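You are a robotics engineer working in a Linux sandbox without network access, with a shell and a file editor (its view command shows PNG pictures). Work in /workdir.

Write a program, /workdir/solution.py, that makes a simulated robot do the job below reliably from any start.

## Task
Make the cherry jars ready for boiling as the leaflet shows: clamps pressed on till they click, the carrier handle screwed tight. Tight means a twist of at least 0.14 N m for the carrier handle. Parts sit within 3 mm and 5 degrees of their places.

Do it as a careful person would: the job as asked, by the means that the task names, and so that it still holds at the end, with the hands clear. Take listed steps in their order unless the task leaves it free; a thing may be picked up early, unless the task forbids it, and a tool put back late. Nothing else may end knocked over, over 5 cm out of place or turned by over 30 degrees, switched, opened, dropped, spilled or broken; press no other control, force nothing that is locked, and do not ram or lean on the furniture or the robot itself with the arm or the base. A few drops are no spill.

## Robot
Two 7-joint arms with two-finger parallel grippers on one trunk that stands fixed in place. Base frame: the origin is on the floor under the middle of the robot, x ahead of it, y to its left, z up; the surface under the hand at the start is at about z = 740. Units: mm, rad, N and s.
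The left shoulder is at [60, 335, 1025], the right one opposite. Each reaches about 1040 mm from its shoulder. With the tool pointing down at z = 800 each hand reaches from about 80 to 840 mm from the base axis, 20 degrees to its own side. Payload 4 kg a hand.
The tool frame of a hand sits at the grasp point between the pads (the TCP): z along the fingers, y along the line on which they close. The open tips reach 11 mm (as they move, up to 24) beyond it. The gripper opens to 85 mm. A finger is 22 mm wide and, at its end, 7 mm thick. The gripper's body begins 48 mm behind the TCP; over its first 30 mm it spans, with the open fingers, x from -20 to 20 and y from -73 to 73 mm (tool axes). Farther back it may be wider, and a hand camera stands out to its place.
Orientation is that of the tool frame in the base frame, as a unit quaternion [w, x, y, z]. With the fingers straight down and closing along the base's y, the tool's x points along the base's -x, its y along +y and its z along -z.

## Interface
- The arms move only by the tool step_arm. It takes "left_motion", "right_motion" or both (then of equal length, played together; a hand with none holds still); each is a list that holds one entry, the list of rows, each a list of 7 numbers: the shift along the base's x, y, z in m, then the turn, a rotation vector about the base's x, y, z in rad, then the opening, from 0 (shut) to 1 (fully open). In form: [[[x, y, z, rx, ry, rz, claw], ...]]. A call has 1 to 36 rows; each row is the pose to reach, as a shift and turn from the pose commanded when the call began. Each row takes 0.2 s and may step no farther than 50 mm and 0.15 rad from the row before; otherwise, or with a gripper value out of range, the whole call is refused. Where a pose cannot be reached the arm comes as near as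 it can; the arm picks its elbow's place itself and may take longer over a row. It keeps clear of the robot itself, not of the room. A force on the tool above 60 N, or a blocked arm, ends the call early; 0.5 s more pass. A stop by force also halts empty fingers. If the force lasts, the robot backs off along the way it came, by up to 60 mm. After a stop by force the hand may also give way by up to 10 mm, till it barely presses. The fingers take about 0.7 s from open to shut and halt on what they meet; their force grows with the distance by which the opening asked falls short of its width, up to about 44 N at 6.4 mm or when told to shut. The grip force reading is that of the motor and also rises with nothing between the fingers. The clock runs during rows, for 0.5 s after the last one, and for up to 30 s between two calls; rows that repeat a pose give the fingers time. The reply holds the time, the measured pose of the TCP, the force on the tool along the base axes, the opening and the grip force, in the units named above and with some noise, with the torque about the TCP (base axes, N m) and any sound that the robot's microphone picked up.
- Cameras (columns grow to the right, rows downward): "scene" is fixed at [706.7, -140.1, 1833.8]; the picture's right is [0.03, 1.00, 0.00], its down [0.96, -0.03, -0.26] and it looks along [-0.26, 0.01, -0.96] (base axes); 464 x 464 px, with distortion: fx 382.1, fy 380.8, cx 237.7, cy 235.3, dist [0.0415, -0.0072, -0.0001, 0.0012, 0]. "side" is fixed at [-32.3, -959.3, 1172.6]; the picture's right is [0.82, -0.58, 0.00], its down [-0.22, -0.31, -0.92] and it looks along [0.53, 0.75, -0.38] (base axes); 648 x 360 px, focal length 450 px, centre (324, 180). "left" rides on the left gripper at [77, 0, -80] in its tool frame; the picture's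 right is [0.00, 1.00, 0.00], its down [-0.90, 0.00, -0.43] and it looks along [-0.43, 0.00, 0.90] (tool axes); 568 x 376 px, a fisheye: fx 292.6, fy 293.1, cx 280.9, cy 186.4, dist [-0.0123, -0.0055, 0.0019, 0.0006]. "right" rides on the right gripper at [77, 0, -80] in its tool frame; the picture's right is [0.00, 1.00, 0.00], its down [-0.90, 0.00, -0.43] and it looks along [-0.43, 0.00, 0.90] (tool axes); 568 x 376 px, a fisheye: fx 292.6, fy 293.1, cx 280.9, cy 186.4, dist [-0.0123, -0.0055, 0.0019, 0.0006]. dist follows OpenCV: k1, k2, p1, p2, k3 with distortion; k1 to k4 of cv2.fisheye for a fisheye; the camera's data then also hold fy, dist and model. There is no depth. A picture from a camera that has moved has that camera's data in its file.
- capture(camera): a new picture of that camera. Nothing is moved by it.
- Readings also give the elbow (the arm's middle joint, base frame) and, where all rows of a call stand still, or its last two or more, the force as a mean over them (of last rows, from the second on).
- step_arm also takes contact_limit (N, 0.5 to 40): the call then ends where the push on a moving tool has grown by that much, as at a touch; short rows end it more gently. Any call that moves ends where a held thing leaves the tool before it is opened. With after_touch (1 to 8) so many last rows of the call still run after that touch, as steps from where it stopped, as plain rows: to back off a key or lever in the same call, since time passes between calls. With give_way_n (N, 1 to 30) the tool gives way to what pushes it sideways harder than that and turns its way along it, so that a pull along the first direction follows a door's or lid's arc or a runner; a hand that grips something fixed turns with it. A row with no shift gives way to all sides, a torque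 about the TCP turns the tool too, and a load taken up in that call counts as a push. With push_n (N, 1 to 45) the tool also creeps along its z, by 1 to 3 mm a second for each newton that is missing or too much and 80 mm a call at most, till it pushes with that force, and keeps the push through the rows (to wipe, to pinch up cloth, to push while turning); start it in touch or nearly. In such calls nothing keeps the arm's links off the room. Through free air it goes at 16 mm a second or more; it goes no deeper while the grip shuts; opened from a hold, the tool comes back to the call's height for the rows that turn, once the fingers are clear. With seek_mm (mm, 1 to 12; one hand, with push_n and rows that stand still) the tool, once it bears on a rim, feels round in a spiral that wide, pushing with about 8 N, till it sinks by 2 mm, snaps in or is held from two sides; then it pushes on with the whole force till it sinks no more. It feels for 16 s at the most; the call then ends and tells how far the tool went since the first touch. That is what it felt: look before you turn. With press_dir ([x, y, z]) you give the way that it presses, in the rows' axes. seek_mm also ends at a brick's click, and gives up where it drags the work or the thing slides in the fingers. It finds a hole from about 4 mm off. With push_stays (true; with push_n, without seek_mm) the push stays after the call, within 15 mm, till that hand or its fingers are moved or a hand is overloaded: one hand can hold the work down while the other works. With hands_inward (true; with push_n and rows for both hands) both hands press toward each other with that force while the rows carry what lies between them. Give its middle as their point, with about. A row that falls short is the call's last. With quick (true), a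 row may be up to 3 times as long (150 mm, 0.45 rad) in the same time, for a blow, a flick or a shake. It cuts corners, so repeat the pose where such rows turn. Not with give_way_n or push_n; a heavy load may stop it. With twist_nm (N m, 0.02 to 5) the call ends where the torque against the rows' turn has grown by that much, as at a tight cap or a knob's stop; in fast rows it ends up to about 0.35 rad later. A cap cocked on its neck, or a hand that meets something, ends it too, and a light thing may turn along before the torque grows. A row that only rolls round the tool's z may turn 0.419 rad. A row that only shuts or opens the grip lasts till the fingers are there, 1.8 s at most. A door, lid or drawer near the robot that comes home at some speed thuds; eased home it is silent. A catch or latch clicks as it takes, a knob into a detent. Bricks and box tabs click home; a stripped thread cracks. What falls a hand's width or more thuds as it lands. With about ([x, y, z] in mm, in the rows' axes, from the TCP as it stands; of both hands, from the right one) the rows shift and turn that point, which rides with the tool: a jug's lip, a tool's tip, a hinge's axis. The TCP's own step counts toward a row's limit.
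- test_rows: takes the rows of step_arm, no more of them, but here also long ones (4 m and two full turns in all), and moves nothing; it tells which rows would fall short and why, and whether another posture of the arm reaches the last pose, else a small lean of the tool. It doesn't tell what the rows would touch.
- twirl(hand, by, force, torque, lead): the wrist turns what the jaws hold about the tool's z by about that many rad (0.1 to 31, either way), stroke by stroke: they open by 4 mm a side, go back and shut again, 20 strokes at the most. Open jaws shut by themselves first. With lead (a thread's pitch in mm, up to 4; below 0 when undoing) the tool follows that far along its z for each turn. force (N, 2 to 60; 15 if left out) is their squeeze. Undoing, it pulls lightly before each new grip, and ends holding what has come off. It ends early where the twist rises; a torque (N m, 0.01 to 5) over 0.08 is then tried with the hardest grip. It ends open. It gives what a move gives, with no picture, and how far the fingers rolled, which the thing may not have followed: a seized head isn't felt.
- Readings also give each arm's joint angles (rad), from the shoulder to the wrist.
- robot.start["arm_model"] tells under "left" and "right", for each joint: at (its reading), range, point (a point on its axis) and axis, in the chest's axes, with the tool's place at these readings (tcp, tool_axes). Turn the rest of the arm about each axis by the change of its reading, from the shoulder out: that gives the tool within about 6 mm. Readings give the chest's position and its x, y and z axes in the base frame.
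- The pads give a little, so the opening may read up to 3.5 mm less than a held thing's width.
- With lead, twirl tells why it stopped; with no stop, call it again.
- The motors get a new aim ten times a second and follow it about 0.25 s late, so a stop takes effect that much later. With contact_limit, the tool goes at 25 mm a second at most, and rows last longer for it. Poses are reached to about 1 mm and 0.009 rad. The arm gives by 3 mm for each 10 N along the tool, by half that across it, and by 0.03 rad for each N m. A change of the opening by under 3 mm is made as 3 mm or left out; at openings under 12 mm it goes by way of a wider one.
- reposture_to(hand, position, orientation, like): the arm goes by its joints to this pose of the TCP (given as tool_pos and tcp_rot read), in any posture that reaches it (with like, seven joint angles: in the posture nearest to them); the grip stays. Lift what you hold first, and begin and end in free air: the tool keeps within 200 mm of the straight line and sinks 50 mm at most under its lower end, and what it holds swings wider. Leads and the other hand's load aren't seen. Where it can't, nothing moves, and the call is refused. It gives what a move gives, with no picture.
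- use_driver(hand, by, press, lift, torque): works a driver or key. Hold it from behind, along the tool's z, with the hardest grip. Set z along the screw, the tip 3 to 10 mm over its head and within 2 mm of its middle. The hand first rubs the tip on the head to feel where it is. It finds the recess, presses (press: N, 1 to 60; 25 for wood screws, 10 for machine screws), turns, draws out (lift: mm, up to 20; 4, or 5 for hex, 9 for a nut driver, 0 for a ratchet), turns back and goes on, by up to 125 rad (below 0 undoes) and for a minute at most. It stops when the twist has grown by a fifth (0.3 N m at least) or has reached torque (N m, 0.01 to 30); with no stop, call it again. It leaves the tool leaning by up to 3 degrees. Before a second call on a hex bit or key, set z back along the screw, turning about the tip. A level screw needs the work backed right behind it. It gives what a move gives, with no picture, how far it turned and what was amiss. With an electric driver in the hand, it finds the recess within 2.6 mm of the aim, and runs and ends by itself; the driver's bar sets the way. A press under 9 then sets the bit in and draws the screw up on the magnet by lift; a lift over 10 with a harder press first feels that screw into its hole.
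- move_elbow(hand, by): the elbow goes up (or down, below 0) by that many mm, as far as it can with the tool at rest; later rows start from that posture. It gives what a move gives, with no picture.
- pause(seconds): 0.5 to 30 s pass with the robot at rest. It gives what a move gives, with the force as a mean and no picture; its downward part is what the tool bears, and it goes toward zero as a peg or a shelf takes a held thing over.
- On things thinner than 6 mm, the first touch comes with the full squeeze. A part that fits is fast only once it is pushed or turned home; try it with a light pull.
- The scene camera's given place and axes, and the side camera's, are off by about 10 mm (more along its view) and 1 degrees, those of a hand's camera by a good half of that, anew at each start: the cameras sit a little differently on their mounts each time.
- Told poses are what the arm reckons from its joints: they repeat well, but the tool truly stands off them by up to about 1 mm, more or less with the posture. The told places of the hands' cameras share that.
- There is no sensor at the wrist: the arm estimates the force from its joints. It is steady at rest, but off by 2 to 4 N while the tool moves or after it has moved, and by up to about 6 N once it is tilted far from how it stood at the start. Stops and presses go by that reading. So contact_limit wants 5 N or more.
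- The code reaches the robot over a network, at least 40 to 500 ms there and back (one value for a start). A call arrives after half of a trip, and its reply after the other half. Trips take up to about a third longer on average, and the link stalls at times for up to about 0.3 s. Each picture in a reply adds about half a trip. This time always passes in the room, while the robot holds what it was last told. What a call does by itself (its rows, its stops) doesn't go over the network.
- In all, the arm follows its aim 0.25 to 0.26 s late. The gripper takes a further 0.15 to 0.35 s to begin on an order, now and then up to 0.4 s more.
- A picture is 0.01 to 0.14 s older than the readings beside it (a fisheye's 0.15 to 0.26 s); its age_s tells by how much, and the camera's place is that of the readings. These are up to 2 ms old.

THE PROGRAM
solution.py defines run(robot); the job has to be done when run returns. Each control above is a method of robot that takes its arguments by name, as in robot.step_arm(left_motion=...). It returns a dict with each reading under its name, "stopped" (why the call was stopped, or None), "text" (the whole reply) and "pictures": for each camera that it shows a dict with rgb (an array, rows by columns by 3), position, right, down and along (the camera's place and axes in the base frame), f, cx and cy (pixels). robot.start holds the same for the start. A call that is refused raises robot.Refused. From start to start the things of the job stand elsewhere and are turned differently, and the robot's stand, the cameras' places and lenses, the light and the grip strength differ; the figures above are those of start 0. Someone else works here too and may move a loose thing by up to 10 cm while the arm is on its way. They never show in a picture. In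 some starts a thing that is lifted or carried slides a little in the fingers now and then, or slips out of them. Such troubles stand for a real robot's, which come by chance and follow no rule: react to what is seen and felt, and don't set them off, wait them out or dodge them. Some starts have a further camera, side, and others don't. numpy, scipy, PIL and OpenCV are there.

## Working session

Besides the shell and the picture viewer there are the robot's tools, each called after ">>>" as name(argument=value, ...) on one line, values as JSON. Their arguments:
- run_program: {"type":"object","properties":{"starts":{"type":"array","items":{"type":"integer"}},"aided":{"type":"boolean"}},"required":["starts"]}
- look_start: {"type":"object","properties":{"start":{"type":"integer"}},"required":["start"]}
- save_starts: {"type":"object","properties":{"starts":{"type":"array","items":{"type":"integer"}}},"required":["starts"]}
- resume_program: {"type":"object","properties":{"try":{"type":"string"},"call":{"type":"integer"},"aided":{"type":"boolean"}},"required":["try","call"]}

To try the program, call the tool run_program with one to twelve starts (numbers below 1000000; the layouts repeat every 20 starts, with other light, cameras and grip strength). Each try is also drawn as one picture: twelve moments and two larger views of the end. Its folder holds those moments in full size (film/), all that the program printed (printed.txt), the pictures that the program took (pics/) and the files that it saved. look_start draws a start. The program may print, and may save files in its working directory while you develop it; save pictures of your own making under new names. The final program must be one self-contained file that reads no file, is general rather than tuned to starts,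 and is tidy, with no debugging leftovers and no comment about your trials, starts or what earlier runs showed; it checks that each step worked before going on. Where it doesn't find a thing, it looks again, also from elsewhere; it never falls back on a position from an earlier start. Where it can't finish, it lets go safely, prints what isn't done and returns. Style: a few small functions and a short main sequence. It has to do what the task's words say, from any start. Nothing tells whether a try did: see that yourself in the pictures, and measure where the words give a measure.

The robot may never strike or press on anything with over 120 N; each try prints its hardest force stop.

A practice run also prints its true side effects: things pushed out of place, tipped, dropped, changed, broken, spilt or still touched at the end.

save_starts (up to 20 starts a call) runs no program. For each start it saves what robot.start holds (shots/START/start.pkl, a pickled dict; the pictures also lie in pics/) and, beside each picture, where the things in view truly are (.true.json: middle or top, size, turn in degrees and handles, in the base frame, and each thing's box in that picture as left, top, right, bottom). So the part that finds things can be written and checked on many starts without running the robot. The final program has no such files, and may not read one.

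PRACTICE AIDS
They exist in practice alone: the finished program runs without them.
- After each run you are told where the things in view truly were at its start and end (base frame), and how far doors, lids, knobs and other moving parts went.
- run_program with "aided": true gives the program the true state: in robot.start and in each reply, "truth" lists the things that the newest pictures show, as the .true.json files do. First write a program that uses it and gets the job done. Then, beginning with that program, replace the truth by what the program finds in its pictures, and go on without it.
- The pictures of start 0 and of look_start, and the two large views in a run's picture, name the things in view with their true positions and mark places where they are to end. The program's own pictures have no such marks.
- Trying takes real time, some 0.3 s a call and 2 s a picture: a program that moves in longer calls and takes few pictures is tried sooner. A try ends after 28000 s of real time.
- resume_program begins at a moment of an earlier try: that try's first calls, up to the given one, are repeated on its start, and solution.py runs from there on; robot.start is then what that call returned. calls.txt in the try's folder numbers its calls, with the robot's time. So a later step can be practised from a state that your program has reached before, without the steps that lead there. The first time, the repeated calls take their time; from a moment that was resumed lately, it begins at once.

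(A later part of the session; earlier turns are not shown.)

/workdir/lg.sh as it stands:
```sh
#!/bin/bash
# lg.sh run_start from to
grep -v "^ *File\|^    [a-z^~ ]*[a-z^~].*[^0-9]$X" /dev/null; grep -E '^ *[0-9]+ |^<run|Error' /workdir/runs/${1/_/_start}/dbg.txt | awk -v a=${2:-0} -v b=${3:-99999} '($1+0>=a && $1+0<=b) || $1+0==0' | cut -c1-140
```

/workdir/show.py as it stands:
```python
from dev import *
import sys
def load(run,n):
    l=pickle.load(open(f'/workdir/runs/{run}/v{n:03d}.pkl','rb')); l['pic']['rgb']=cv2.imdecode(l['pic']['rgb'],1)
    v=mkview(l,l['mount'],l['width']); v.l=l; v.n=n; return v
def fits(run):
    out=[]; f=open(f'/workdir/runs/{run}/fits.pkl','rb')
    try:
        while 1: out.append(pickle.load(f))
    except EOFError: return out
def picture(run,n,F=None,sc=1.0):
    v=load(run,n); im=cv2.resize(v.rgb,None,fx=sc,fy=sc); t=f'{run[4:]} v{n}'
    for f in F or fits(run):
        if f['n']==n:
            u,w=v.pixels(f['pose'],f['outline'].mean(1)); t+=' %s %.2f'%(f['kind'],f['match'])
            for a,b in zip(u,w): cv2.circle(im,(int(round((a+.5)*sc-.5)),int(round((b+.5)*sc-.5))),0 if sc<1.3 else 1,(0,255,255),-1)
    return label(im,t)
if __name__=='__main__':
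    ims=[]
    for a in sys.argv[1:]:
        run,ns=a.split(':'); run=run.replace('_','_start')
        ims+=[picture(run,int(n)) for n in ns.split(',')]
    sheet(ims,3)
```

>>> run_program(starts=[85,86,87,88,89,90,91,92,93,94,95,98])

```text
start 85: the program ran to its end; ended at 1259 s after 575 calls; force stops 0; side effects: none; picture: runs/032_start85/film.png
truly, at the start (base frame, mm): jar carrier middle [490.0, -220.0, 754.0], turned -90.0 degrees; cherry jar middle [504.0, -40.0, 781.0], turned 117.0 degrees; rubber ring middle [402.0, -437.0, 763.0], turned -109.0 degrees; glass lid middle [324.0, -288.0, 745.0], turned 179.0 degrees; cherry jar middle [608.0, 256.0, 781.0], turned -83.0 degrees; rubber ring middle [373.0, -522.0, 763.0], turned -109.0 degrees; glass lid middle [319.0, -118.0, 745.0], turned 10.0 degrees; cherry jar middle [635.0, -27.0, 781.0], turned -103.0 degrees; rubber ring middle [344.0, -607.0, 763.0], turned -109.0 degrees; glass lid middle [352.0, 31.0, 745.0], turned -151.0 degrees; thermometer middle [570.0, -490.0, 798.0], turned -116.0 degrees; spring clamp middle [354.0, 130.0, 747.0], turned 108.0 degrees; spring clamp middle [563.0, 137.0, 747.0], turned 111.0 degrees; spring clamp middle [464.0, 242.0, 747.0], turned 152.0 degrees; carrier handle middle [652.0, -172.0, 754.0], turned -131.0 degrees; holder block middle [588.0, -454.0, 757.0], turned -116.0 degrees
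truly, at the end (base frame, mm): jar carrier middle [490.0, -220.0, 754.0], turned -90.0 degrees; cherry jar middle [459.0, -164.0, 791.0], turned 147.0 degrees; rubber ring middle [456.0, -158.0, 827.0], turned -150.0 degrees; glass lid middle [458.0, -275.0, 834.0], turned 118.0 degrees; cherry jar middle [555.0, -219.0, 791.0], turned -51.0 degrees; rubber ring middle [460.0, -280.0, 827.0], turned 30.0 degrees; glass lid middle [459.0, -163.0, 834.0], turned -152.0 degrees; cherry jar middle [458.0, -275.0, 791.0], turned 99.0 degrees; rubber ring middle [557.0, -224.0, 827.0], turned 29.0 degrees; glass lid middle [555.0, -219.0, 834.0], turned 170.0 degrees; thermometer middle [490.0, -220.0, 883.0], turned -90.0 degrees; spring clamp middle [458.0, -275.0, 835.0], turned 30.0 degrees; spring clamp middle [459.0, -164.0, 835.0], turned 30.0 degrees; spring clamp middle [555.0, -219.0, 835.0], turned 29.0 degrees; carrier handle middle [490.0, -220.0, 818.0], turned 68.0 degrees; holder block middle [588.0, -454.0, 757.0], turned -116.0 degrees
Setback: the ring does not sit in its place.
Setback: the handle is not where it was.
The jars are ready for boiling.

start 86: the program ran to its end; ended at 1134 s after 549 calls; force stops 0; side effects: none; picture: runs/032_start86/film.png
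truly, at the start (base frame, mm): jar carrier middle [540.0, -220.0, 754.0], turned -90.0 degrees; cherry jar middle [736.0, -338.0, 781.0], turned 137.0 degrees; rubber ring middle [464.0, -428.0, 763.0], turned -89.0 degrees; glass lid middle [471.0, 195.0, 745.0], turned 75.0 degrees; cherry jar middle [540.0, -48.0, 781.0], turned 156.0 degrees; rubber ring middle [466.0, -518.0, 763.0], turned -89.0 degrees; glass lid middle [385.0, -38.0, 745.0], turned 168.0 degrees; cherry jar middle [623.0, 141.0, 781.0], turned -137.0 degrees; rubber ring middle [468.0, -608.0, 763.0], turned -89.0 degrees; glass lid middle [412.0, 60.0, 745.0], turned 162.0 degrees; thermometer middle [601.0, -536.0, 798.0], turned -91.0 degrees; spring clamp middle [362.0, -191.0, 747.0], turned 30.0 degrees; spring clamp middle [373.0, 178.0, 747.0], turned 156.0 degrees; spring clamp middle [684.0, 279.0, 747.0], turned 24.0 degrees; carrier handle middle [689.0, -480.0, 753.0], turned 0.0 degrees; leaflet middle [821.0, -48.0, 873.0], turned -91.0 degrees
truly, at the end (base frame, mm): jar carrier middle [540.0, -220.0, 754.0], turned -90.0 degrees; cherry jar middle [509.0, -275.0, 791.0], turned -131.0 degrees; rubber ring middle [506.0, -159.0, 827.0], turned -149.0 degrees; glass lid middle [605.0, -219.0, 834.0], turned -52.0 degrees; cherry jar middle [509.0, -164.0, 791.0], turned -152.0 degrees; rubber ring middle [512.0, -279.0, 827.0], turned 30.0 degrees; glass lid middle [509.0, -163.0, 834.0], turned 66.0 degrees; cherry jar middle [605.0, -219.0, 791.0], turned 153.0 degrees; rubber ring middle [608.0, -223.0, 827.0], turned 35.0 degrees; glass lid middle [508.0, -275.0, 834.0], turned -120.0 degrees; thermometer middle [541.0, -220.0, 883.0], turned -74.0 degrees; spring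 clamp middle [509.0, -164.0, 835.0], turned 31.0 degrees; spring clamp middle [509.0, -275.0, 835.0], turned 31.0 degrees; spring clamp middle [605.0, -219.0, 835.0], turned 32.0 degrees; carrier handle middle [540.0, -220.0, 818.0], turned 148.0 degrees; leaflet middle [821.0, -48.0, 873.0], turned -91.0 degrees
Setback: the right hand was stopped in row 2 (right hand): the held thing left the tool; the commanded pose is now the measured one.
Setback: the right hand was stopped in row 4 (right hand): the held thing left the tool; the commanded pose is now the measured one.
The jars are ready for boiling.

start 87: the program ran to its end; ended at 983 s after 570 calls; force stops 0; side effects: none; picture: runs/032_start87/film.png
truly, at the start (base frame, mm): jar carrier middle [488.0, -300.0, 754.0], turned 98.0 degrees; cherry jar middle [698.0, -315.0, 781.0], turned -176.0 degrees; rubber ring middle [502.0, -519.0, 763.0], turned -81.0 degrees; glass lid middle [558.0, 242.0, 745.0], turned 31.0 degrees; cherry jar middle [348.0, 172.0, 781.0], turned -16.0 degrees; rubber ring middle [516.0, -608.0, 763.0], turned -81.0 degrees; glass lid middle [329.0, -1.0, 745.0], turned -65.0 degrees; cherry jar middle [450.0, -5.0, 781.0], turned -5.0 degrees; rubber ring middle [529.0, -697.0, 763.0], turned -81.0 degrees; glass lid middle [549.0, -26.0, 745.0], turned -93.0 degrees; thermometer middle [667.0, -540.0, 798.0], turned -92.0 degrees; spring clamp middle [323.0, -267.0, 747.0], turned 86.0 degrees; spring clamp middle [591.0, 147.0, 747.0], turned 100.0 degrees; spring clamp middle [331.0, -98.0, 747.0], turned -119.0 degrees; carrier handle middle [323.0, -517.0, 753.0], turned -136.0 degrees; leaflet middle [773.0, 127.0, 873.0], turned -94.0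 degrees
truly, at the end (base frame, mm): jar carrier middle [488.0, -300.0, 754.0], turned 98.0 degrees; cherry jar middle [512.0, -242.0, 791.0], turned -161.0 degrees; rubber ring middle [515.0, -237.0, 827.0], turned 157.0 degrees; glass lid middle [527.0, -350.0, 834.0], turned 34.0 degrees; cherry jar middle [528.0, -350.0, 791.0], turned -62.0 degrees; rubber ring middle [423.0, -313.0, 827.0], turned -21.0 degrees; glass lid middle [426.0, -308.0, 834.0], turned 171.0 degrees; cherry jar middle [426.0, -309.0, 791.0], turned -26.0 degrees; rubber ring middle [526.0, -356.0, 827.0], turned -23.0 degrees; glass lid middle [512.0, -243.0, 834.0], turned -88.0 degrees; thermometer middle [488.0, -300.0, 883.0], turned -97.0 degrees; spring clamp middle [512.0, -242.0, 835.0], turned 157.0 degrees; spring clamp middle [528.0, -350.0, 835.0], turned -23.0 degrees; spring clamp middle [426.0, -309.0, 835.0], turned 158.0 degrees; carrier handle middle [488.0, -300.0, 818.0], turned 87.0 degrees; holder block middle [669.0, -500.0, 757.0], turned -92.0 degrees
The jars are ready for boiling.

start 88: the program ran to its end; ended at 970 s after 484 calls; force stops 0; side effects: none; picture: runs/032_start88/film.png
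truly, at the start (base frame, mm): jar carrier middle [727.0, -284.0, 754.0], turned 8.0 degrees; cherry jar middle [523.0, -4.0, 781.0], turned 144.0 degrees; rubber ring middle [610.0, -491.0, 763.0], turned -96.0 degrees; glass lid middle [448.0, -299.0, 745.0], turned 106.0 degrees; cherry jar middle [653.0, 43.0, 781.0], turned -143.0 degrees; rubber ring middle [600.0, -580.0, 763.0], turned -96.0 degrees; glass lid middle [465.0, -137.0, 745.0], turned 139.0 degrees; cherry jar middle [556.0, -194.0, 781.0], turned -173.0 degrees; rubber ring middle [590.0, -670.0, 763.0], turned -96.0 degrees; glass lid middle [470.0, 268.0, 745.0], turned -74.0 degrees; thermometer middle [770.0, -614.0, 798.0], turned -77.0 degrees; spring clamp middle [456.0, -411.0, 747.0], turned -72.0 degrees; spring clamp middle [569.0, -114.0, 747.0], turned -2.0 degrees; spring clamp middle [731.0, 164.0, 747.0], turned 129.0 degrees; carrier handle middle [489.0, -559.0, 753.0], turned -178.0 degrees; ring board middle [605.0, -581.0, 751.0], turned -96.0 degrees
truly, at the end (base frame, mm): jar carrier middle [727.0, -284.0, 754.0], turned 8.0 degrees; cherry jar middle [676.0, -323.0, 791.0], turned -30.0 degrees; rubber ring middle [791.0, -309.0, 827.0], turned 69.0 degrees; glass lid middle [787.0, -307.0, 834.0], turned 9.0 degrees; cherry jar middle [718.0, -219.0, 791.0], turned -180.0 degrees; rubber ring middle [714.0, -218.0, 827.0], turned -113.0 degrees; glass lid middle [718.0, -220.0, 834.0], turned -56.0 degrees; cherry jar middle [787.0, -307.0, 791.0], turned 112.0 degrees; rubber ring middle [672.0, -321.0, 827.0], turned -112.0 degrees; glass lid middle [676.0, -323.0, 834.0], turned 125.0 degrees; thermometer middle [727.0, -284.0, 883.0], turned -51.0 degrees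; spring clamp middle [718.0, -219.0, 835.0], turned -112.0 degrees; spring clamp middle [787.0, -307.0, 835.0], turned 68.0 degrees; spring clamp middle [676.0, -323.0, 835.0], turned -112.0 degrees; carrier handle middle [727.0, -284.0, 818.0], turned 178.0 degrees; holder block middle [761.0, -575.0, 757.0], turned -77.0 degrees
The jars are ready for boiling.

start 89: the program ran to its end; ended at 1469 s after 703 calls; force stops 0; side effects: none; picture: runs/032_start89/film.png
truly, at the start (base frame, mm): jar carrier middle [564.0, -189.0, 754.0], turned 2.0 degrees; cherry jar middle [713.0, -12.0, 781.0], turned 51.0 degrees; rubber ring middle [497.0, -390.0, 763.0], turned -95.0 degrees; glass lid middle [753.0, 134.0, 745.0], turned 145.0 degrees; cherry jar middle [436.0, 285.0, 781.0], turned -52.0 degrees; rubber ring middle [490.0, -480.0, 763.0], turned -95.0 degrees; glass lid middle [563.0, 17.0, 745.0], turned 100.0 degrees; cherry jar middle [622.0, 228.0, 781.0], turned -98.0 degrees; rubber ring middle [482.0, -570.0, 763.0], turned -95.0 degrees; glass lid middle [624.0, 145.0, 745.0], turned -85.0 degrees; thermometer middle [656.0, -482.0, 798.0], turned -79.0 degrees; spring clamp middle [409.0, 124.0, 747.0], turned -126.0 degrees; spring clamp middle [388.0, -156.0, 747.0], turned -122.0 degrees; spring clamp middle [711.0, 326.0, 747.0], turned 147.0 degrees; carrier handle middle [859.0, -285.0, 753.0], turned 8.0 degrees; ring board middle [495.0, -481.0, 751.0], turned -95.0 degrees
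truly, at the end (base frame, mm): jar carrier middle [564.0, -188.0, 754.0], turned 2.0 degrees; cherry jar middle [562.0, -125.0, 791.0], turned 153.0 degrees; rubber ring middle [561.0, -119.0, 827.0], turned -178.0 degrees; glass lid middle [620.0, -217.0, 834.0], turned 45.0 degrees; cherry jar middle [621.0, -218.0, 791.0], turned -172.0 degrees; rubber ring middle [509.0, -227.0, 827.0], turned 3.0 degrees; glass lid middle [561.0, -126.0, 834.0], turned -107.0 degrees; cherry jar middle [510.0, -222.0, 791.0], turned -168.0 degrees; rubber ring middle [621.0, -222.0, 827.0], turned 2.0 degrees; glass lid middle [509.0, -222.0, 834.0], turned -155.0 degrees; thermometer middle [564.0, -188.0, 883.0], turned 135.0 degrees; spring clamp middle [510.0, -222.0, 835.0], turned 2.0 degrees; spring clamp middle [562.0, -125.0, 835.0], turned 2.0 degrees; spring clamp middle [621.0, -218.0, 835.0], turned 2.0 degrees; carrier handle middle [564.0, -188.0, 818.0], turned -173.0 degrees; holder block middle [649.0, -443.0, 757.0], turned -79.0 degrees
Setback: the lid does not go into its place.
The jars are ready for boiling.

start 90: the program ran to its end; ended at 994 s after 506 calls; force stops 0; side effects: none; picture: runs/032_start90/film.png
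truly, at the start (base frame, mm): jar carrier middle [625.0, -271.0, 754.0], turned -97.0 degrees; cherry jar middle [523.0, 217.0, 781.0], turned 137.0 degrees; rubber ring middle [518.0, -501.0, 763.0], turned -90.0 degrees; glass lid middle [565.0, 87.0, 745.0], turned 47.0 degrees; cherry jar middle [718.0, -66.0, 781.0], turned -12.0 degrees; rubber ring middle [518.0, -591.0, 763.0], turned -90.0 degrees; glass lid middle [636.0, 254.0, 745.0], turned -106.0 degrees; cherry jar middle [707.0, 101.0, 781.0], turned -28.0 degrees; rubber ring middle [517.0, -681.0, 763.0], turned -90.0 degrees; glass lid middle [584.0, -49.0, 745.0], turned -142.0 degrees; thermometer middle [661.0, -550.0, 798.0], turned -73.0 degrees; spring clamp middle [454.0, -172.0, 747.0], turned -64.0 degrees; spring clamp middle [423.0, 120.0, 747.0], turned 44.0 degrees; spring clamp middle [445.0, -64.0, 747.0], turned 130.0 degrees; carrier handle middle [854.0, -448.0, 753.0], turned 6.0 degrees; holder block middle [650.0, -512.0, 757.0], turned -73.0 degrees
truly, at the end (base frame, mm): jar carrier middle [625.0, -271.0, 754.0], turned -96.0 degrees; cherry jar middle [689.0, -278.0, 791.0], turned 131.0 degrees; rubber ring middle [599.0, -207.0, 827.0], turned -157.0 degrees; glass lid middle [588.0, -322.0, 834.0], turned 164.0 degrees; cherry jar middle [600.0, -212.0, 791.0], turned -60.0 degrees; rubber ring middle [590.0, -326.0, 827.0], turned 24.0 degrees; glass lid middle [689.0, -277.0, 834.0], turned 101.0 degrees; cherry jar middle [587.0, -322.0, 791.0], turned -163.0 degrees; rubber ring middle [692.0, -283.0, 827.0], turned 24.0 degrees; glass lid middle [601.0, -211.0, 834.0], turned -160.0 degrees; thermometer middle [625.0, -271.0, 883.0], turned -37.0 degrees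; spring clamp middle [600.0, -212.0, 835.0], turned -156.0 degrees; spring clamp middle [689.0, -278.0, 835.0], turned -156.0 degrees; spring clamp middle [587.0, -322.0, 835.0], turned -156.0 degrees; carrier handle middle [625.0, -271.0, 818.0], turned 12.0 degrees; holder block middle [650.0, -512.0, 757.0], turned -73.0 degrees
The jars are ready for boiling.

start 91: the program ran to its end; ended at 1066 s after 612 calls; force stops 0; side effects: none; picture: runs/032_start91/film.png
truly, at the start (base frame, mm): jar carrier middle [414.0, -240.0, 754.0], turned 179.0 degrees; cherry jar middle [668.0, -65.0, 781.0], turned 79.0 degrees; rubber ring middle [386.0, -492.0, 763.0], turned -67.0 degrees; glass lid middle [418.0, -53.0, 745.0], turned -6.0 degrees; cherry jar middle [528.0, -12.0, 781.0], turned -92.0 degrees; rubber ring middle [421.0, -575.0, 763.0], turned -67.0 degrees; glass lid middle [426.0, 78.0, 745.0], turned 53.0 degrees; cherry jar middle [580.0, 122.0, 781.0], turned 14.0 degrees; rubber ring middle [457.0, -657.0, 763.0], turned -67.0 degrees; glass lid middle [314.0, 258.0, 745.0], turned 119.0 degrees; thermometer middle [646.0, -512.0, 798.0], turned -76.0 degrees; spring clamp middle [300.0, -64.0, 747.0], turned -153.0 degrees; spring clamp middle [325.0, 123.0, 747.0], turned -63.0 degrees; spring clamp middle [561.0, 211.0, 747.0], turned 97.0 degrees; carrier handle middle [651.0, -261.0, 754.0], turned 134.0 degrees
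truly, at the end (base frame, mm): jar carrier middle [414.0, -239.0, 754.0], turned 179.0 degrees; cherry jar middle [470.0, -209.0, 791.0], turned -104.0 degrees; rubber ring middle [412.0, -308.0, 827.0], turned -1.0 degrees; glass lid middle [412.0, -303.0, 834.0], turned 100.0 degrees; cherry jar middle [412.0, -303.0, 791.0], turned -3.0 degrees; rubber ring middle [470.0, -204.0, 827.0], turned 178.0 degrees; glass lid middle [470.0, -208.0, 834.0], turned -28.0 degrees; cherry jar middle [359.0, -207.0, 791.0], turned 103.0 degrees; rubber ring middle [360.0, -201.0, 827.0], turned 179.0 degrees; glass lid middle [359.0, -207.0, 834.0], turned 78.0 degrees; thermometer middle [414.0, -238.0, 883.0], turned 14.0 degrees; spring clamp middle [412.0, -303.0, 835.0], turned 179.0 degrees; spring clamp middle [470.0, -209.0, 835.0], turned 179.0 degrees; spring clamp middle [359.0, -207.0, 835.0], turned 179.0 degrees; carrier handle middle [414.0, -239.0, 818.0], turned 127.0 degrees; holder block middle [636.0, -474.0, 757.0], turned -76.0 degrees
Setback: the left hand was stopped in row 4 (left hand): the held thing left the tool; the commanded pose is now the measured one.
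Setback: the left hand was stopped in row 4 (left hand): the held thing left the tool; the commanded pose is now the measured one.
Setback: the clamp did not click.
The jars are ready for boiling.

start 92: the program ran to its end; ended at 1068 s after 486 calls; force stops 0; side effects: none; picture: runs/032_start92/film.png
truly, at the start (base frame, mm): jar carrier middle [678.0, -347.0, 754.0], turned 92.0 degrees; cherry jar middle [601.0, -177.0, 781.0], turned -127.0 degrees; rubber ring middle [398.0, -492.0, 763.0], turned -93.0 degrees; glass lid middle [349.0, -86.0, 745.0], turned 54.0 degrees; cherry jar middle [387.0, 134.0, 781.0], turned -155.0 degrees; rubber ring middle [394.0, -582.0, 763.0], turned -93.0 degrees; glass lid middle [333.0, 13.0, 745.0], turned -74.0 degrees; cherry jar middle [386.0, 248.0, 781.0], turned -165.0 degrees; rubber ring middle [389.0, -671.0, 763.0], turned -93.0 degrees; glass lid middle [485.0, 179.0, 745.0], turned 150.0 degrees; thermometer middle [601.0, -618.0, 798.0], turned -98.0 degrees; spring clamp middle [337.0, -200.0, 747.0], turned 53.0 degrees; spring clamp middle [548.0, -64.0, 747.0], turned -74.0 degrees; spring clamp middle [505.0, 98.0, 747.0], turned -173.0 degrees; carrier handle middle [473.0, -198.0, 753.0], turned 72.0 degrees; leaflet middle [860.0, 11.0, 873.0], turned -87.0 degrees
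truly, at the end (base frame, mm): jar carrier middle [679.0, -347.0, 754.0], turned 92.0 degrees; cherry jar middle [713.0, -401.0, 791.0], turned -1.0 degrees; rubber ring middle [715.0, -405.0, 827.0], turned 32.0 degrees; glass lid middle [712.0, -401.0, 834.0], turned -155.0 degrees; cherry jar middle [708.0, -291.0, 791.0], turned 173.0 degrees; rubber ring middle [706.0, -286.0, 827.0], turned -147.0 degrees; glass lid middle [709.0, -291.0, 834.0], turned -113.0 degrees; cherry jar middle [615.0, -349.0, 791.0], turned -6.0 degrees; rubber ring middle [612.0, -344.0, 827.0], turned -148.0 degrees; glass lid middle [615.0, -348.0, 834.0], turned 80.0 degrees; thermometer middle [679.0, -347.0, 883.0], turned -43.0 degrees; spring clamp middle [708.0, -291.0, 835.0], turned -148.0 degrees; spring clamp middle [713.0, -401.0, 835.0], turned -148.0 degrees; spring clamp middle [615.0, -349.0, 835.0], turned 32.0 degrees; carrier handle middle [679.0, -347.0, 818.0], turned 174.0 degrees; preserving jar middle [910.0, -390.0, 796.0], turned -83.0 degrees
Setback: the left hand was stopped in row 4 (left hand): the held thing left the tool; the commanded pose is now the measured one.
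Setback: the left hand was stopped in row 4 (left hand): the held thing left the tool; the commanded pose is now the measured one.
The jars are ready for boiling.

start 93: the program ran to its end; ended at 1004 s after 562 calls; force stops 0; side effects: none; picture: runs/032_start93/film.png
truly, at the start (base frame, mm): jar carrier middle [482.0, -248.0, 754.0], turned 92.0 degrees; cherry jar middle [460.0, 238.0, 781.0], turned -121.0 degrees; rubber ring middle [302.0, -331.0, 763.0], turned -97.0 degrees; glass lid middle [353.0, -39.0, 745.0], turned 146.0 degrees; cherry jar middle [582.0, 92.0, 781.0], turned -45.0 degrees; rubber ring middle [290.0, -420.0, 763.0], turned -97.0 degrees; glass lid middle [296.0, 134.0, 745.0], turned -123.0 degrees; cherry jar middle [580.0, -25.0, 781.0], turned 101.0 degrees; rubber ring middle [278.0, -509.0, 763.0], turned -97.0 degrees; glass lid middle [477.0, 32.0, 745.0], turned 31.0 degrees; thermometer middle [490.0, -534.0, 798.0], turned -91.0 degrees; spring clamp middle [225.0, -74.0, 747.0], turned -126.0 degrees; spring clamp middle [369.0, 281.0, 747.0], turned 98.0 degrees; spring clamp middle [386.0, 113.0, 747.0], turned -114.0 degrees; carrier handle middle [683.0, -360.0, 754.0], turned 178.0 degrees; holder block middle [491.0, -494.0, 757.0], turned -91.0 degrees
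truly, at the end (base frame, mm): jar carrier middle [482.0, -248.0, 754.0], turned 92.0 degrees; cherry jar middle [418.0, -250.0, 791.0], turned -97.0 degrees; rubber ring middle [518.0, -305.0, 827.0], turned 32.0 degrees; glass lid middle [515.0, -301.0, 834.0], turned 121.0 degrees; cherry jar middle [513.0, -190.0, 791.0], turned 65.0 degrees; rubber ring middle [510.0, -186.0, 827.0], turned -146.0 degrees; glass lid middle [417.0, -249.0, 834.0], turned -28.0 degrees; cherry jar middle [516.0, -301.0, 791.0], turned -134.0 degrees; rubber ring middle [414.0, -245.0, 827.0], turned -148.0 degrees; glass lid middle [512.0, -191.0, 834.0], turned 172.0 degrees; thermometer middle [482.0, -248.0, 883.0], turned 92.0 degrees; spring clamp middle [516.0, -301.0, 835.0], turned -148.0 degrees; spring clamp middle [418.0, -250.0, 835.0], turned -148.0 degrees; spring clamp middle [513.0, -190.0, 835.0], turned -147.0 degrees; carrier handle middle [482.0, -248.0, 818.0], turned -158.0 degrees; holder block middle [491.0, -494.0, 757.0], turned -91.0 degrees
The jars are ready for boiling.

start 94: the program ran to its end; ended at 1184 s after 791 calls; force stops 0; side effects: none; picture: runs/032_start94/film.png
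truly, at the start (base frame, mm): jar carrier middle [540.0, -170.0, 754.0], turned -90.0 degrees; cherry jar middle [570.0, -14.0, 781.0], turned -170.0 degrees; rubber ring middle [440.0, -422.0, 763.0], turned -79.0 degrees; glass lid middle [575.0, 336.0, 745.0], turned 83.0 degrees; cherry jar middle [585.0, 92.0, 781.0], turned 174.0 degrees; rubber ring middle [456.0, -510.0, 763.0], turned -79.0 degrees; glass lid middle [694.0, 214.0, 745.0], turned -80.0 degrees; cherry jar middle [445.0, 47.0, 781.0], turned -126.0 degrees; rubber ring middle [473.0, -599.0, 763.0], turned -79.0 degrees; glass lid middle [364.0, 166.0, 745.0], turned 164.0 degrees; thermometer middle [754.0, -356.0, 798.0], turned -95.0 degrees; spring clamp middle [328.0, -49.0, 747.0], turned -61.0 degrees; spring clamp middle [500.0, 164.0, 747.0], turned -60.0 degrees; spring clamp middle [427.0, -37.0, 747.0], turned 2.0 degrees; carrier handle middle [577.0, -342.0, 754.0], turned -116.0 degrees; holder block middle [757.0, -316.0, 757.0], turned -95.0 degrees
truly, at the end (base frame, mm): jar carrier middle [540.0, -170.0, 754.0], turned -90.0 degrees; cherry jar middle [509.0, -115.0, 791.0], turned -148.0 degrees; rubber ring middle [506.0, -110.0, 827.0], turned -150.0 degrees; glass lid middle [590.0, 30.0, 745.0], turned 33.0 degrees; cherry jar middle [605.0, -169.0, 791.0], turned -122.0 degrees; rubber ring middle [512.0, -230.0, 827.0], turned 30.0 degrees; glass lid middle [509.0, -225.0, 834.0], turned 122.0 degrees; cherry jar middle [509.0, -226.0, 791.0], turned -130.0 degrees; rubber ring middle [609.0, -174.0, 827.0], turned 30.0 degrees; glass lid middle [509.0, -114.0, 834.0], turned 142.0 degrees; thermometer middle [754.0, -356.0, 798.0], turned -95.0 degrees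; spring clamp middle [328.0, -49.0, 747.0], turned -61.0 degrees; spring clamp middle [500.0, 164.0, 747.0], turned -60.0 degrees; spring clamp middle [427.0, -37.0, 747.0], turned 2.0 degrees; carrier handle middle [577.0, -342.0, 754.0], turned -116.0 degrees; leaflet middle [878.0, 153.0, 873.0], turned -97.0 degrees
Setback: the right hand was stopped in row 5 (right hand): the held thing left the tool; the commanded pose is now the measured one.
Setback: the right hand was stopped in row 7 (right hand): the held thing left the tool; the commanded pose is now the measured one.
Setback: the fingers did not close on the lid.
Setback: the fingers did not close on the lid.
Setback: the lid does not go into its place.
Setback: the lid does not go into its place.
Setback: the lid does not go into its place.
Setback: the lid does not go into its place.
Setback: the lid does not go into its place.
Given up: nothing helped with the lid. Not in place: lid, clamp, clamp, clamp, handle, thermometer.

start 95: the program ran to its end; ended at 872 s after 479 calls; force stops 0; side effects: none; picture: runs/032_start95/film.png
truly, at the start (base frame, mm): jar carrier middle [526.0, -287.0, 754.0], turned 81.0 degrees; cherry jar middle [418.0, 95.0, 781.0], turned -144.0 degrees; rubber ring middle [337.0, -495.0, 763.0], turned -75.0 degrees; glass lid middle [623.0, 116.0, 745.0], turned -5.0 degrees; cherry jar middle [548.0, -100.0, 781.0], turned -47.0 degrees; rubber ring middle [361.0, -582.0, 763.0], turned -75.0 degrees; glass lid middle [626.0, 1.0, 745.0], turned -17.0 degrees; cherry jar middle [472.0, 227.0, 781.0], turned 145.0 degrees; rubber ring middle [385.0, -668.0, 763.0], turned -75.0 degrees; glass lid middle [340.0, -115.0, 745.0], turned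 -168.0 degrees; thermometer middle [609.0, -611.0, 798.0], turned -86.0 degrees; spring clamp middle [363.0, -205.0, 747.0], turned 99.0 degrees; spring clamp middle [446.0, -116.0, 747.0], turned 165.0 degrees; spring clamp middle [371.0, 223.0, 747.0], turned -32.0 degrees; carrier handle middle [297.0, -336.0, 754.0], turned -135.0 degrees; ring board middle [366.0, -580.0, 751.0], turned -75.0 degrees
truly, at the end (base frame, mm): jar carrier middle [526.0, -287.0, 754.0], turned 81.0 degrees; cherry jar middle [567.0, -238.0, 791.0], turned -65.0 degrees; rubber ring middle [550.0, -351.0, 827.0], turned 21.0 degrees; glass lid middle [462.0, -278.0, 834.0], turned 31.0 degrees; cherry jar middle [548.0, -346.0, 791.0], turned 67.0 degrees; rubber ring middle [565.0, -233.0, 827.0], turned -158.0 degrees; glass lid middle [568.0, -238.0, 834.0], turned -15.0 degrees; cherry jar middle [462.0, -277.0, 791.0], turned 120.0 degrees; rubber ring middle [461.0, -272.0, 827.0], turned -159.0 degrees; glass lid middle [548.0, -347.0, 834.0], turned 141.0 degrees; thermometer middle [526.0, -287.0, 883.0], turned 6.0 degrees; spring clamp middle [567.0, -238.0, 835.0], turned 21.0 degrees; spring clamp middle [548.0, -346.0, 835.0], turned 20.0 degrees; spring clamp middle [462.0, -277.0, 835.0], turned -159.0 degrees; carrier handle middle [526.0, -287.0, 818.0], turned -107.0 degrees; holder block middle [606.0, -571.0, 757.0], turned -86.0 degrees
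Setback: the jar is not where it was.
The jars are ready for boiling.

start 98: the program ran to its end; ended at 924 s after 515 calls; force stops 0; side effects: none; picture: runs/032_start98/film.png
truly, at the start (base frame, mm): jar carrier middle [632.0, -213.0, 754.0], turned -163.0 degrees; cherry jar middle [706.0, -25.0, 781.0], turned -121.0 degrees; rubber ring middle [501.0, -458.0, 763.0], turned -104.0 degrees; glass lid middle [467.0, 4.0, 745.0], turned -90.0 degrees; cherry jar middle [612.0, -14.0, 781.0], turned -83.0 degrees; rubber ring middle [479.0, -545.0, 763.0], turned -104.0 degrees; glass lid middle [495.0, 211.0, 745.0], turned 84.0 degrees; cherry jar middle [712.0, 217.0, 781.0], turned 135.0 degrees; rubber ring middle [457.0, -632.0, 763.0], turned -104.0 degrees; glass lid middle [498.0, 102.0, 745.0], turned -117.0 degrees; thermometer middle [654.0, -540.0, 798.0], turned -97.0 degrees; spring clamp middle [421.0, -78.0, 747.0], turned 26.0 degrees; spring clamp middle [388.0, 78.0, 747.0], turned 115.0 degrees; spring clamp middle [621.0, 78.0, 747.0], turned 163.0 degrees; carrier handle middle [775.0, -430.0, 754.0], turned 0.0 degrees; holder block middle [659.0, -500.0, 757.0], turned -97.0 degrees
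truly, at the end (base frame, mm): jar carrier middle [632.0, -213.0, 754.0], turned -163.0 degrees; cherry jar middle [650.0, -274.0, 791.0], turned 124.0 degrees; rubber ring middle [652.0, -279.0, 827.0], turned 18.0 degrees; glass lid middle [650.0, -274.0, 834.0], turned -55.0 degrees; cherry jar middle [674.0, -166.0, 791.0], turned 43.0 degrees; rubber ring middle [673.0, -161.0, 827.0], turned -163.0 degrees; glass lid middle [570.0, -200.0, 834.0], turned -116.0 degrees; cherry jar middle [570.0, -199.0, 791.0], turned 48.0 degrees; rubber ring middle [568.0, -193.0, 827.0], turned -163.0 degrees; glass lid middle [674.0, -167.0, 834.0], turned -138.0 degrees; thermometer middle [632.0, -213.0, 883.0], turned -73.0 degrees; spring clamp middle [650.0, -274.0, 835.0], turned 17.0 degrees; spring clamp middle [570.0, -199.0, 835.0], turned -163.0 degrees; spring clamp middle [674.0, -166.0, 835.0], turned -163.0 degrees; carrier handle middle [632.0, -213.0, 818.0], turned -152.0 degrees; holder block middle [659.0, -500.0, 757.0], turned -97.0 degrees
Setback: the right hand was stopped in row 6 (right hand): the held thing left the tool; the commanded pose is now the measured one.
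Setback: the right hand was stopped in row 4 (right hand): the held thing left the tool; the commanded pose is now the measured one.
The jars are ready for boiling.
```

```bash
cd /workdir; grep -n -E "SETBACK| tri " runs/032_start94/dbg.txt | cut -c1-150; ./lg.sh 032_94 440 640 | cut -c1-150
```

```text
57: 145 SETBACK the right hand was stopped in row 5 (right hand): the held thing left the tool; the commanded pose is now the measured one
60: 165   v27,28 tri jar (594.6 96.9 740.0 y4 t0) m0.51
182: 517 SETBACK the right hand was stopped in row 7 (right hand): the held thing left the tool; the commanded pose is now the measured one
185: 529   v73,74 tri lid (554.2 -58.6 751.9 y7 t19) m0.62
190: 544 SETBACK the fingers did not close on the lid
193: 555   v77,78 tri lid (532.0 -53.9 750.0 y12 t0) m0.62
206: 575 SETBACK the fingers did not close on the lid
213: 635   v91,92 tri lid (591.8 22.8 740.0 y8 t0) m0.53
235: 707 SETBACK the lid does not go into its place
242: 740   v98,99 tri lid (590.8 28.8 740.0 y0 t0) m0.49
266: 817 SETBACK the lid does not go into its place
273: 834   v105,106 tri lid (590.7 28.6 740.0 y0 t0) m0.60
295: 901 SETBACK the lid does not go into its place
306: 977   v120,121 tri lid (588.1 27.2 740.0 y12 t0) m0.62
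330:1059 SETBACK the lid does not go into its place
337:1089   v127,128 tri lid (589.9 26.1 740.0 y12 t0) m0.57
361:1172 SETBACK the lid does not go into its place
362:1172 SETBACK nothing helped with the lid
   0 survey   
 440   -> True (592.3 3.8 761.7 y-15 t0) w58.0
 440 set_down right seat(509.4 -226.7 828.0 y120 t0)
 444   v65 carry lid (509.9 -226.7 874.7 y120 t0) m0.54 d [ 0.4 -0.3 -0.8] [ 0.2 -0.1 -0. ]
 446   v66 look carrier (541.1 -170.3 740.0 y30 t0) m0.51 d [0.2 0.2 0. ] [ 0.   0.  -0.1]
 449    ! right (509.3 -225.9 850.0 y-60 t0) w58.0 [-1.  0.  1.] row 6 (right hand): touch
 449   -> None (509.3 -225.9 850.0 y-60 t0) w58.0
 452   v67 look carrier (540.7 -170.7 740.0 y30 t0) m0.55 d [-0.3 -0.3  0. ] [0.  0.  0.1]
 452   v67 check lid (508.9 -225.5 828.0 y30 t0) m0.61 d [0.4 1.3 0. ] [ 0.  0. -0.]
 452 install lid(575.1 335.0 740.0 y4 t0) seat(605.7 -170.2 828.0 y30 t0)
 452 take left lid(575.1 335.0 740.0 y-176 t0)  
 469   v68 look lid (575.0 335.0 740.0 y-176 t0) m0.62 d [-0.1 -0.1  0. ] [ 0.  0. -0.]
 470   v69 look lid (575.1 334.9 740.0 y-176 t0) m0.61 d [ 0.2 -0.1  0. ] [ 0.  0. -0.]
 475   -> True (575.2 335.3 761.4 y4 t0) w56.9
 475 set_down left seat(591.6 40.0 740.0 y30 t0)
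 488   v70 carry lid (591.8 40.2 875.7 y30 t0) m0.52 d [ 0.3  0.3 -0.8] [-0.  -0.1 -0.1]
 493    ! left (591.9 40.2 761.4 y-150 t0) w56.9 [-2. -0.  1.] row 11 (left hand): touch
 493   -> None (591.9 40.2 761.4 y-150 t0) w56.9
 496 take right lid(591.6 40.0 740.0 y165 t0)  
 496    unwind left [ 22.  54. -13.  67.  12.  60. 114.]
 503    unwound [-21.  10. -23. 133.   6.  39.  83.]
 508   v71 look lid (592.5 39.8 740.0 y165 t0) m0.60 d [ 0.9 -0.2  0. ] [0. 0. 0.]
 510   v72 look lid (592.3 40.0 740.0 y165 t0) m0.61 d [-0.2  0.3  0. ] [0. 0. 0.]
 515   -> True (592.3 40.3 761.4 y-15 t0) w57.6
 515 set_down right seat(605.7 -170.2 828.0 y135 t0)
 517    ! right (596.8 -31.0 895.6 y-25 t0) w3.2 [-1.  0. -0.] row 7 (right hand): the held thing left the tool heard: thud
 517 SETBACK the right hand was stopped in row 7 (right hand): the held thing left the tool; the commanded pose is now the measured one
 517 let_go
 520 find_again lid(596.7 -30.9 740.0 y165 t0) 
 529   v73,74 tri lid (554.2 -58.6 751.9 y7 t19) m0.62
 529 install lid(554.2 -58.6 751.9 y7 t19) seat(605.7 -170.2 828.0 y30 t0)
 529 take right lid(554.2 -58.6 751.9 y-81 t19)  
 538   v75 look lid (553.7 -57.2 751.9 y-81 t19) m0.45 d [-0.5  1.4 -0. ] [ 0.  0. -0.]
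 539   v76 look lid (553.6 -56.1 751.9 y-81 t19) m0.44 d [-0.1  1.1  0. ] [ 0.  0. -0.]
 544 SETBACK the fingers did not close on the lid
 544 let_go
 548 find_again lid(553.6 -56.1 751.9 y-81 t19) 
 555   v77,78 tri lid (532.0 -53.9 750.0 y12 t0) m0.62
 555 install lid(532.0 -53.9 750.0 y12 t0) seat(605.7 -170.2 828.0 y30 t0)
 555 take right lid(532.0 -53.9 750.0 y-93 t0)  
 561   v79 look lid (535.8 -54.2 750.0 y-93 t0) m0.07 d [ 3.8 -0.3  0. ] [ 0.  0. -0.]
 561   v79 look lid (554.1 -7.7 750.0 y-93 t0) m0.63 d [ 0. -0.  0.] [ 0.  0. -0.]
 561   -> False (532.1 -49.6 822.6 y87 t12) w75.2
 561 take right lid(554.1 -7.7 750.0 y-93 t0)  
 565   v80 look lid (550.7 -4.3 750.0 y-93 t0) m0.01 d [-3.4  3.4  0. ] [ 0.  0. -0.]
 565   v80 look lid (573.8 18.8 750.0 y-89 t0) m0.61 d [-0.1  0.1  0. ] [ 0.  0. -0.]
 565   -> False (553.6 -7.6 821.2 y87 t0) w75.2
 565 take right lid(573.8 18.8 750.0 y-59 t0)  
 569   v81 look lid (572.4 19.7 750.0 y-59 t0) m0.60 d [-1.4  0.9  0. ] [0. 0. 0.]
 570   v82 look lid (572.0 20.1 750.0 y-59 t0) m0.63 d [-0.4  0.4  0. ] [0. 0. 0.]
 575 SETBACK the fingers did not close on the lid
 575 let_go
 578 find_again lid(572.0 20.1 750.0 y-59 t0) 
 578 survey   
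 601    unwind left [ 30.  36. -16.  61.   2.  78.  48.]
 608    unwound [-21.  10. -23. 133.   6.  39.  83.]
 628    lid (585.9 22.3 740.0 y12 t0)
 635   v91,92 tri lid (591.8 22.8 740.0 y8 t0) m0.53
 635 install lid(591.8 22.8 740.0 y8 t0) seat(605.7 -170.2 828.0 y30 t0)
 635 take right lid(591.8 22.8 740.0 y98 t0)  
```

```bash
cd /workdir; python show.py 032_94:72,73,74,75,77,79,80,81,82,91,93,94; grep -n "^ *5[3-7][0-9] " runs/032_start94/joints.txt | cut -c1-120
```

```text
265: 536 right (559.9 -50.8 893.9 y103 t25) [ 33.  64.  -4.  32.  12. 107.  66.] w75.2 [-1. -0.  2.]
266: 538 right (559.8 -50.9 822.1 y103 t26) [ 33.  69.  -3.  36.  13. 100.  64.] w75.2 [0. 2. 1.]
267: 539 right (559.6 -49.4 805.3 y103 t26) [34. 70. -3. 36. 13. 98. 64.] w75.2 [ 0. -0.  1.]
268: 542 right (559.4 -48.7 773.1 y103 t26) [34. 72. -4. 37. 13. 95. 63.] w75.2 [-1.  1.  0.]
269: 544 right (559.4 -45.6 777.5 y103 t26) [34. 72. -4. 36. 12. 97. 63.] w15.7 [-1.  4.  6.]
270: 547 right (558.5 -43.6 780.5 y103 t26) [34. 73. -4. 35. 12. 98. 63.] w33.1 [-1. -0.  0.]
271: 548 right (559.9 -48.8 823.6 y103 t26) [ 34.  69.  -4.  34.  13. 101.  64.] w33.1 [ 1. -0.  0.]
272: 551 right (515.5 -24.2 941.7 y50 t0) [34. 37.  1. 73. -1. 69. 17.] w85.1 [ 1.  0. -0.]
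273: 552 right (515.5 -24.2 941.8 y50 t0) [34. 37.  1. 74. -1. 69. 17.] w85.1 [0. 0. 1.]
274: 554 right (591.7 -87.5 941.4 y50 t0) [25. 42.  1. 64. -1. 74. 26.] w85.1 [0. 0. 1.]
275: 555 right (591.7 -88.0 941.3 y50 t0) [25. 42.  1. 64. -1. 74. 26.] w85.1 [ 0. -0.  0.]
276: 560 right (532.6 -50.4 894.3 y87 t12) [34. 45. -4. 68. 13. 75. 46.] w75.2 [0. 0. 1.]
277: 561 right (532.1 -49.6 822.6 y87 t12) [34. 50. -4. 72. 13. 66. 44.] w75.2 [-0.  1. -1.]
278: 563 right (554.5 -7.2 894.4 y87 t0) [29. 46. -8. 66.  6. 69. 51.] w75.2 [-0. -1. -1.]
279: 565 right (553.6 -7.6 821.2 y87 t0) [29. 50. -8. 71.  7. 59. 50.] w75.2 [-0. -0.  1.]
280: 568 right (573.9 18.6 893.6 y121 t0) [ 27.  51. -16.  57.  13.  74.  80.] w75.2 [ 0. -1.  2.]
281: 569 right (573.9 18.8 821.7 y121 t0) [ 27.  55. -15.  62.  14.  65.  79.] w75.2 [ 1.  1. -0.]
282: 570 right (572.4 19.8 803.6 y121 t0) [ 28.  56. -15.  63.  14.  62.  78.] w75.2 [ 0. -0. -0.]
283: 573 right (571.9 20.1 771.6 y121 t0) [ 28.  59. -15.  64.  15.  59.  78.] w75.2 [ 0.  1. -0.]
284: 575 right (571.7 20.4 775.0 y121 t0) [ 27.  59. -15.  64.  15.  59.  78.] w0.0 [-0.  0.  5.]
285: 577 right (571.6 20.5 775.4 y121 t0) [ 27.  59. -15.  64.  15.  59.  78.] w16.7 [1. 2. 0.]
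286: 578 right (571.6 19.9 821.8 y121 t0) [ 27.  55. -16.  62.  14.  65.  79.] w16.7 [-0.  0. -1.]
```

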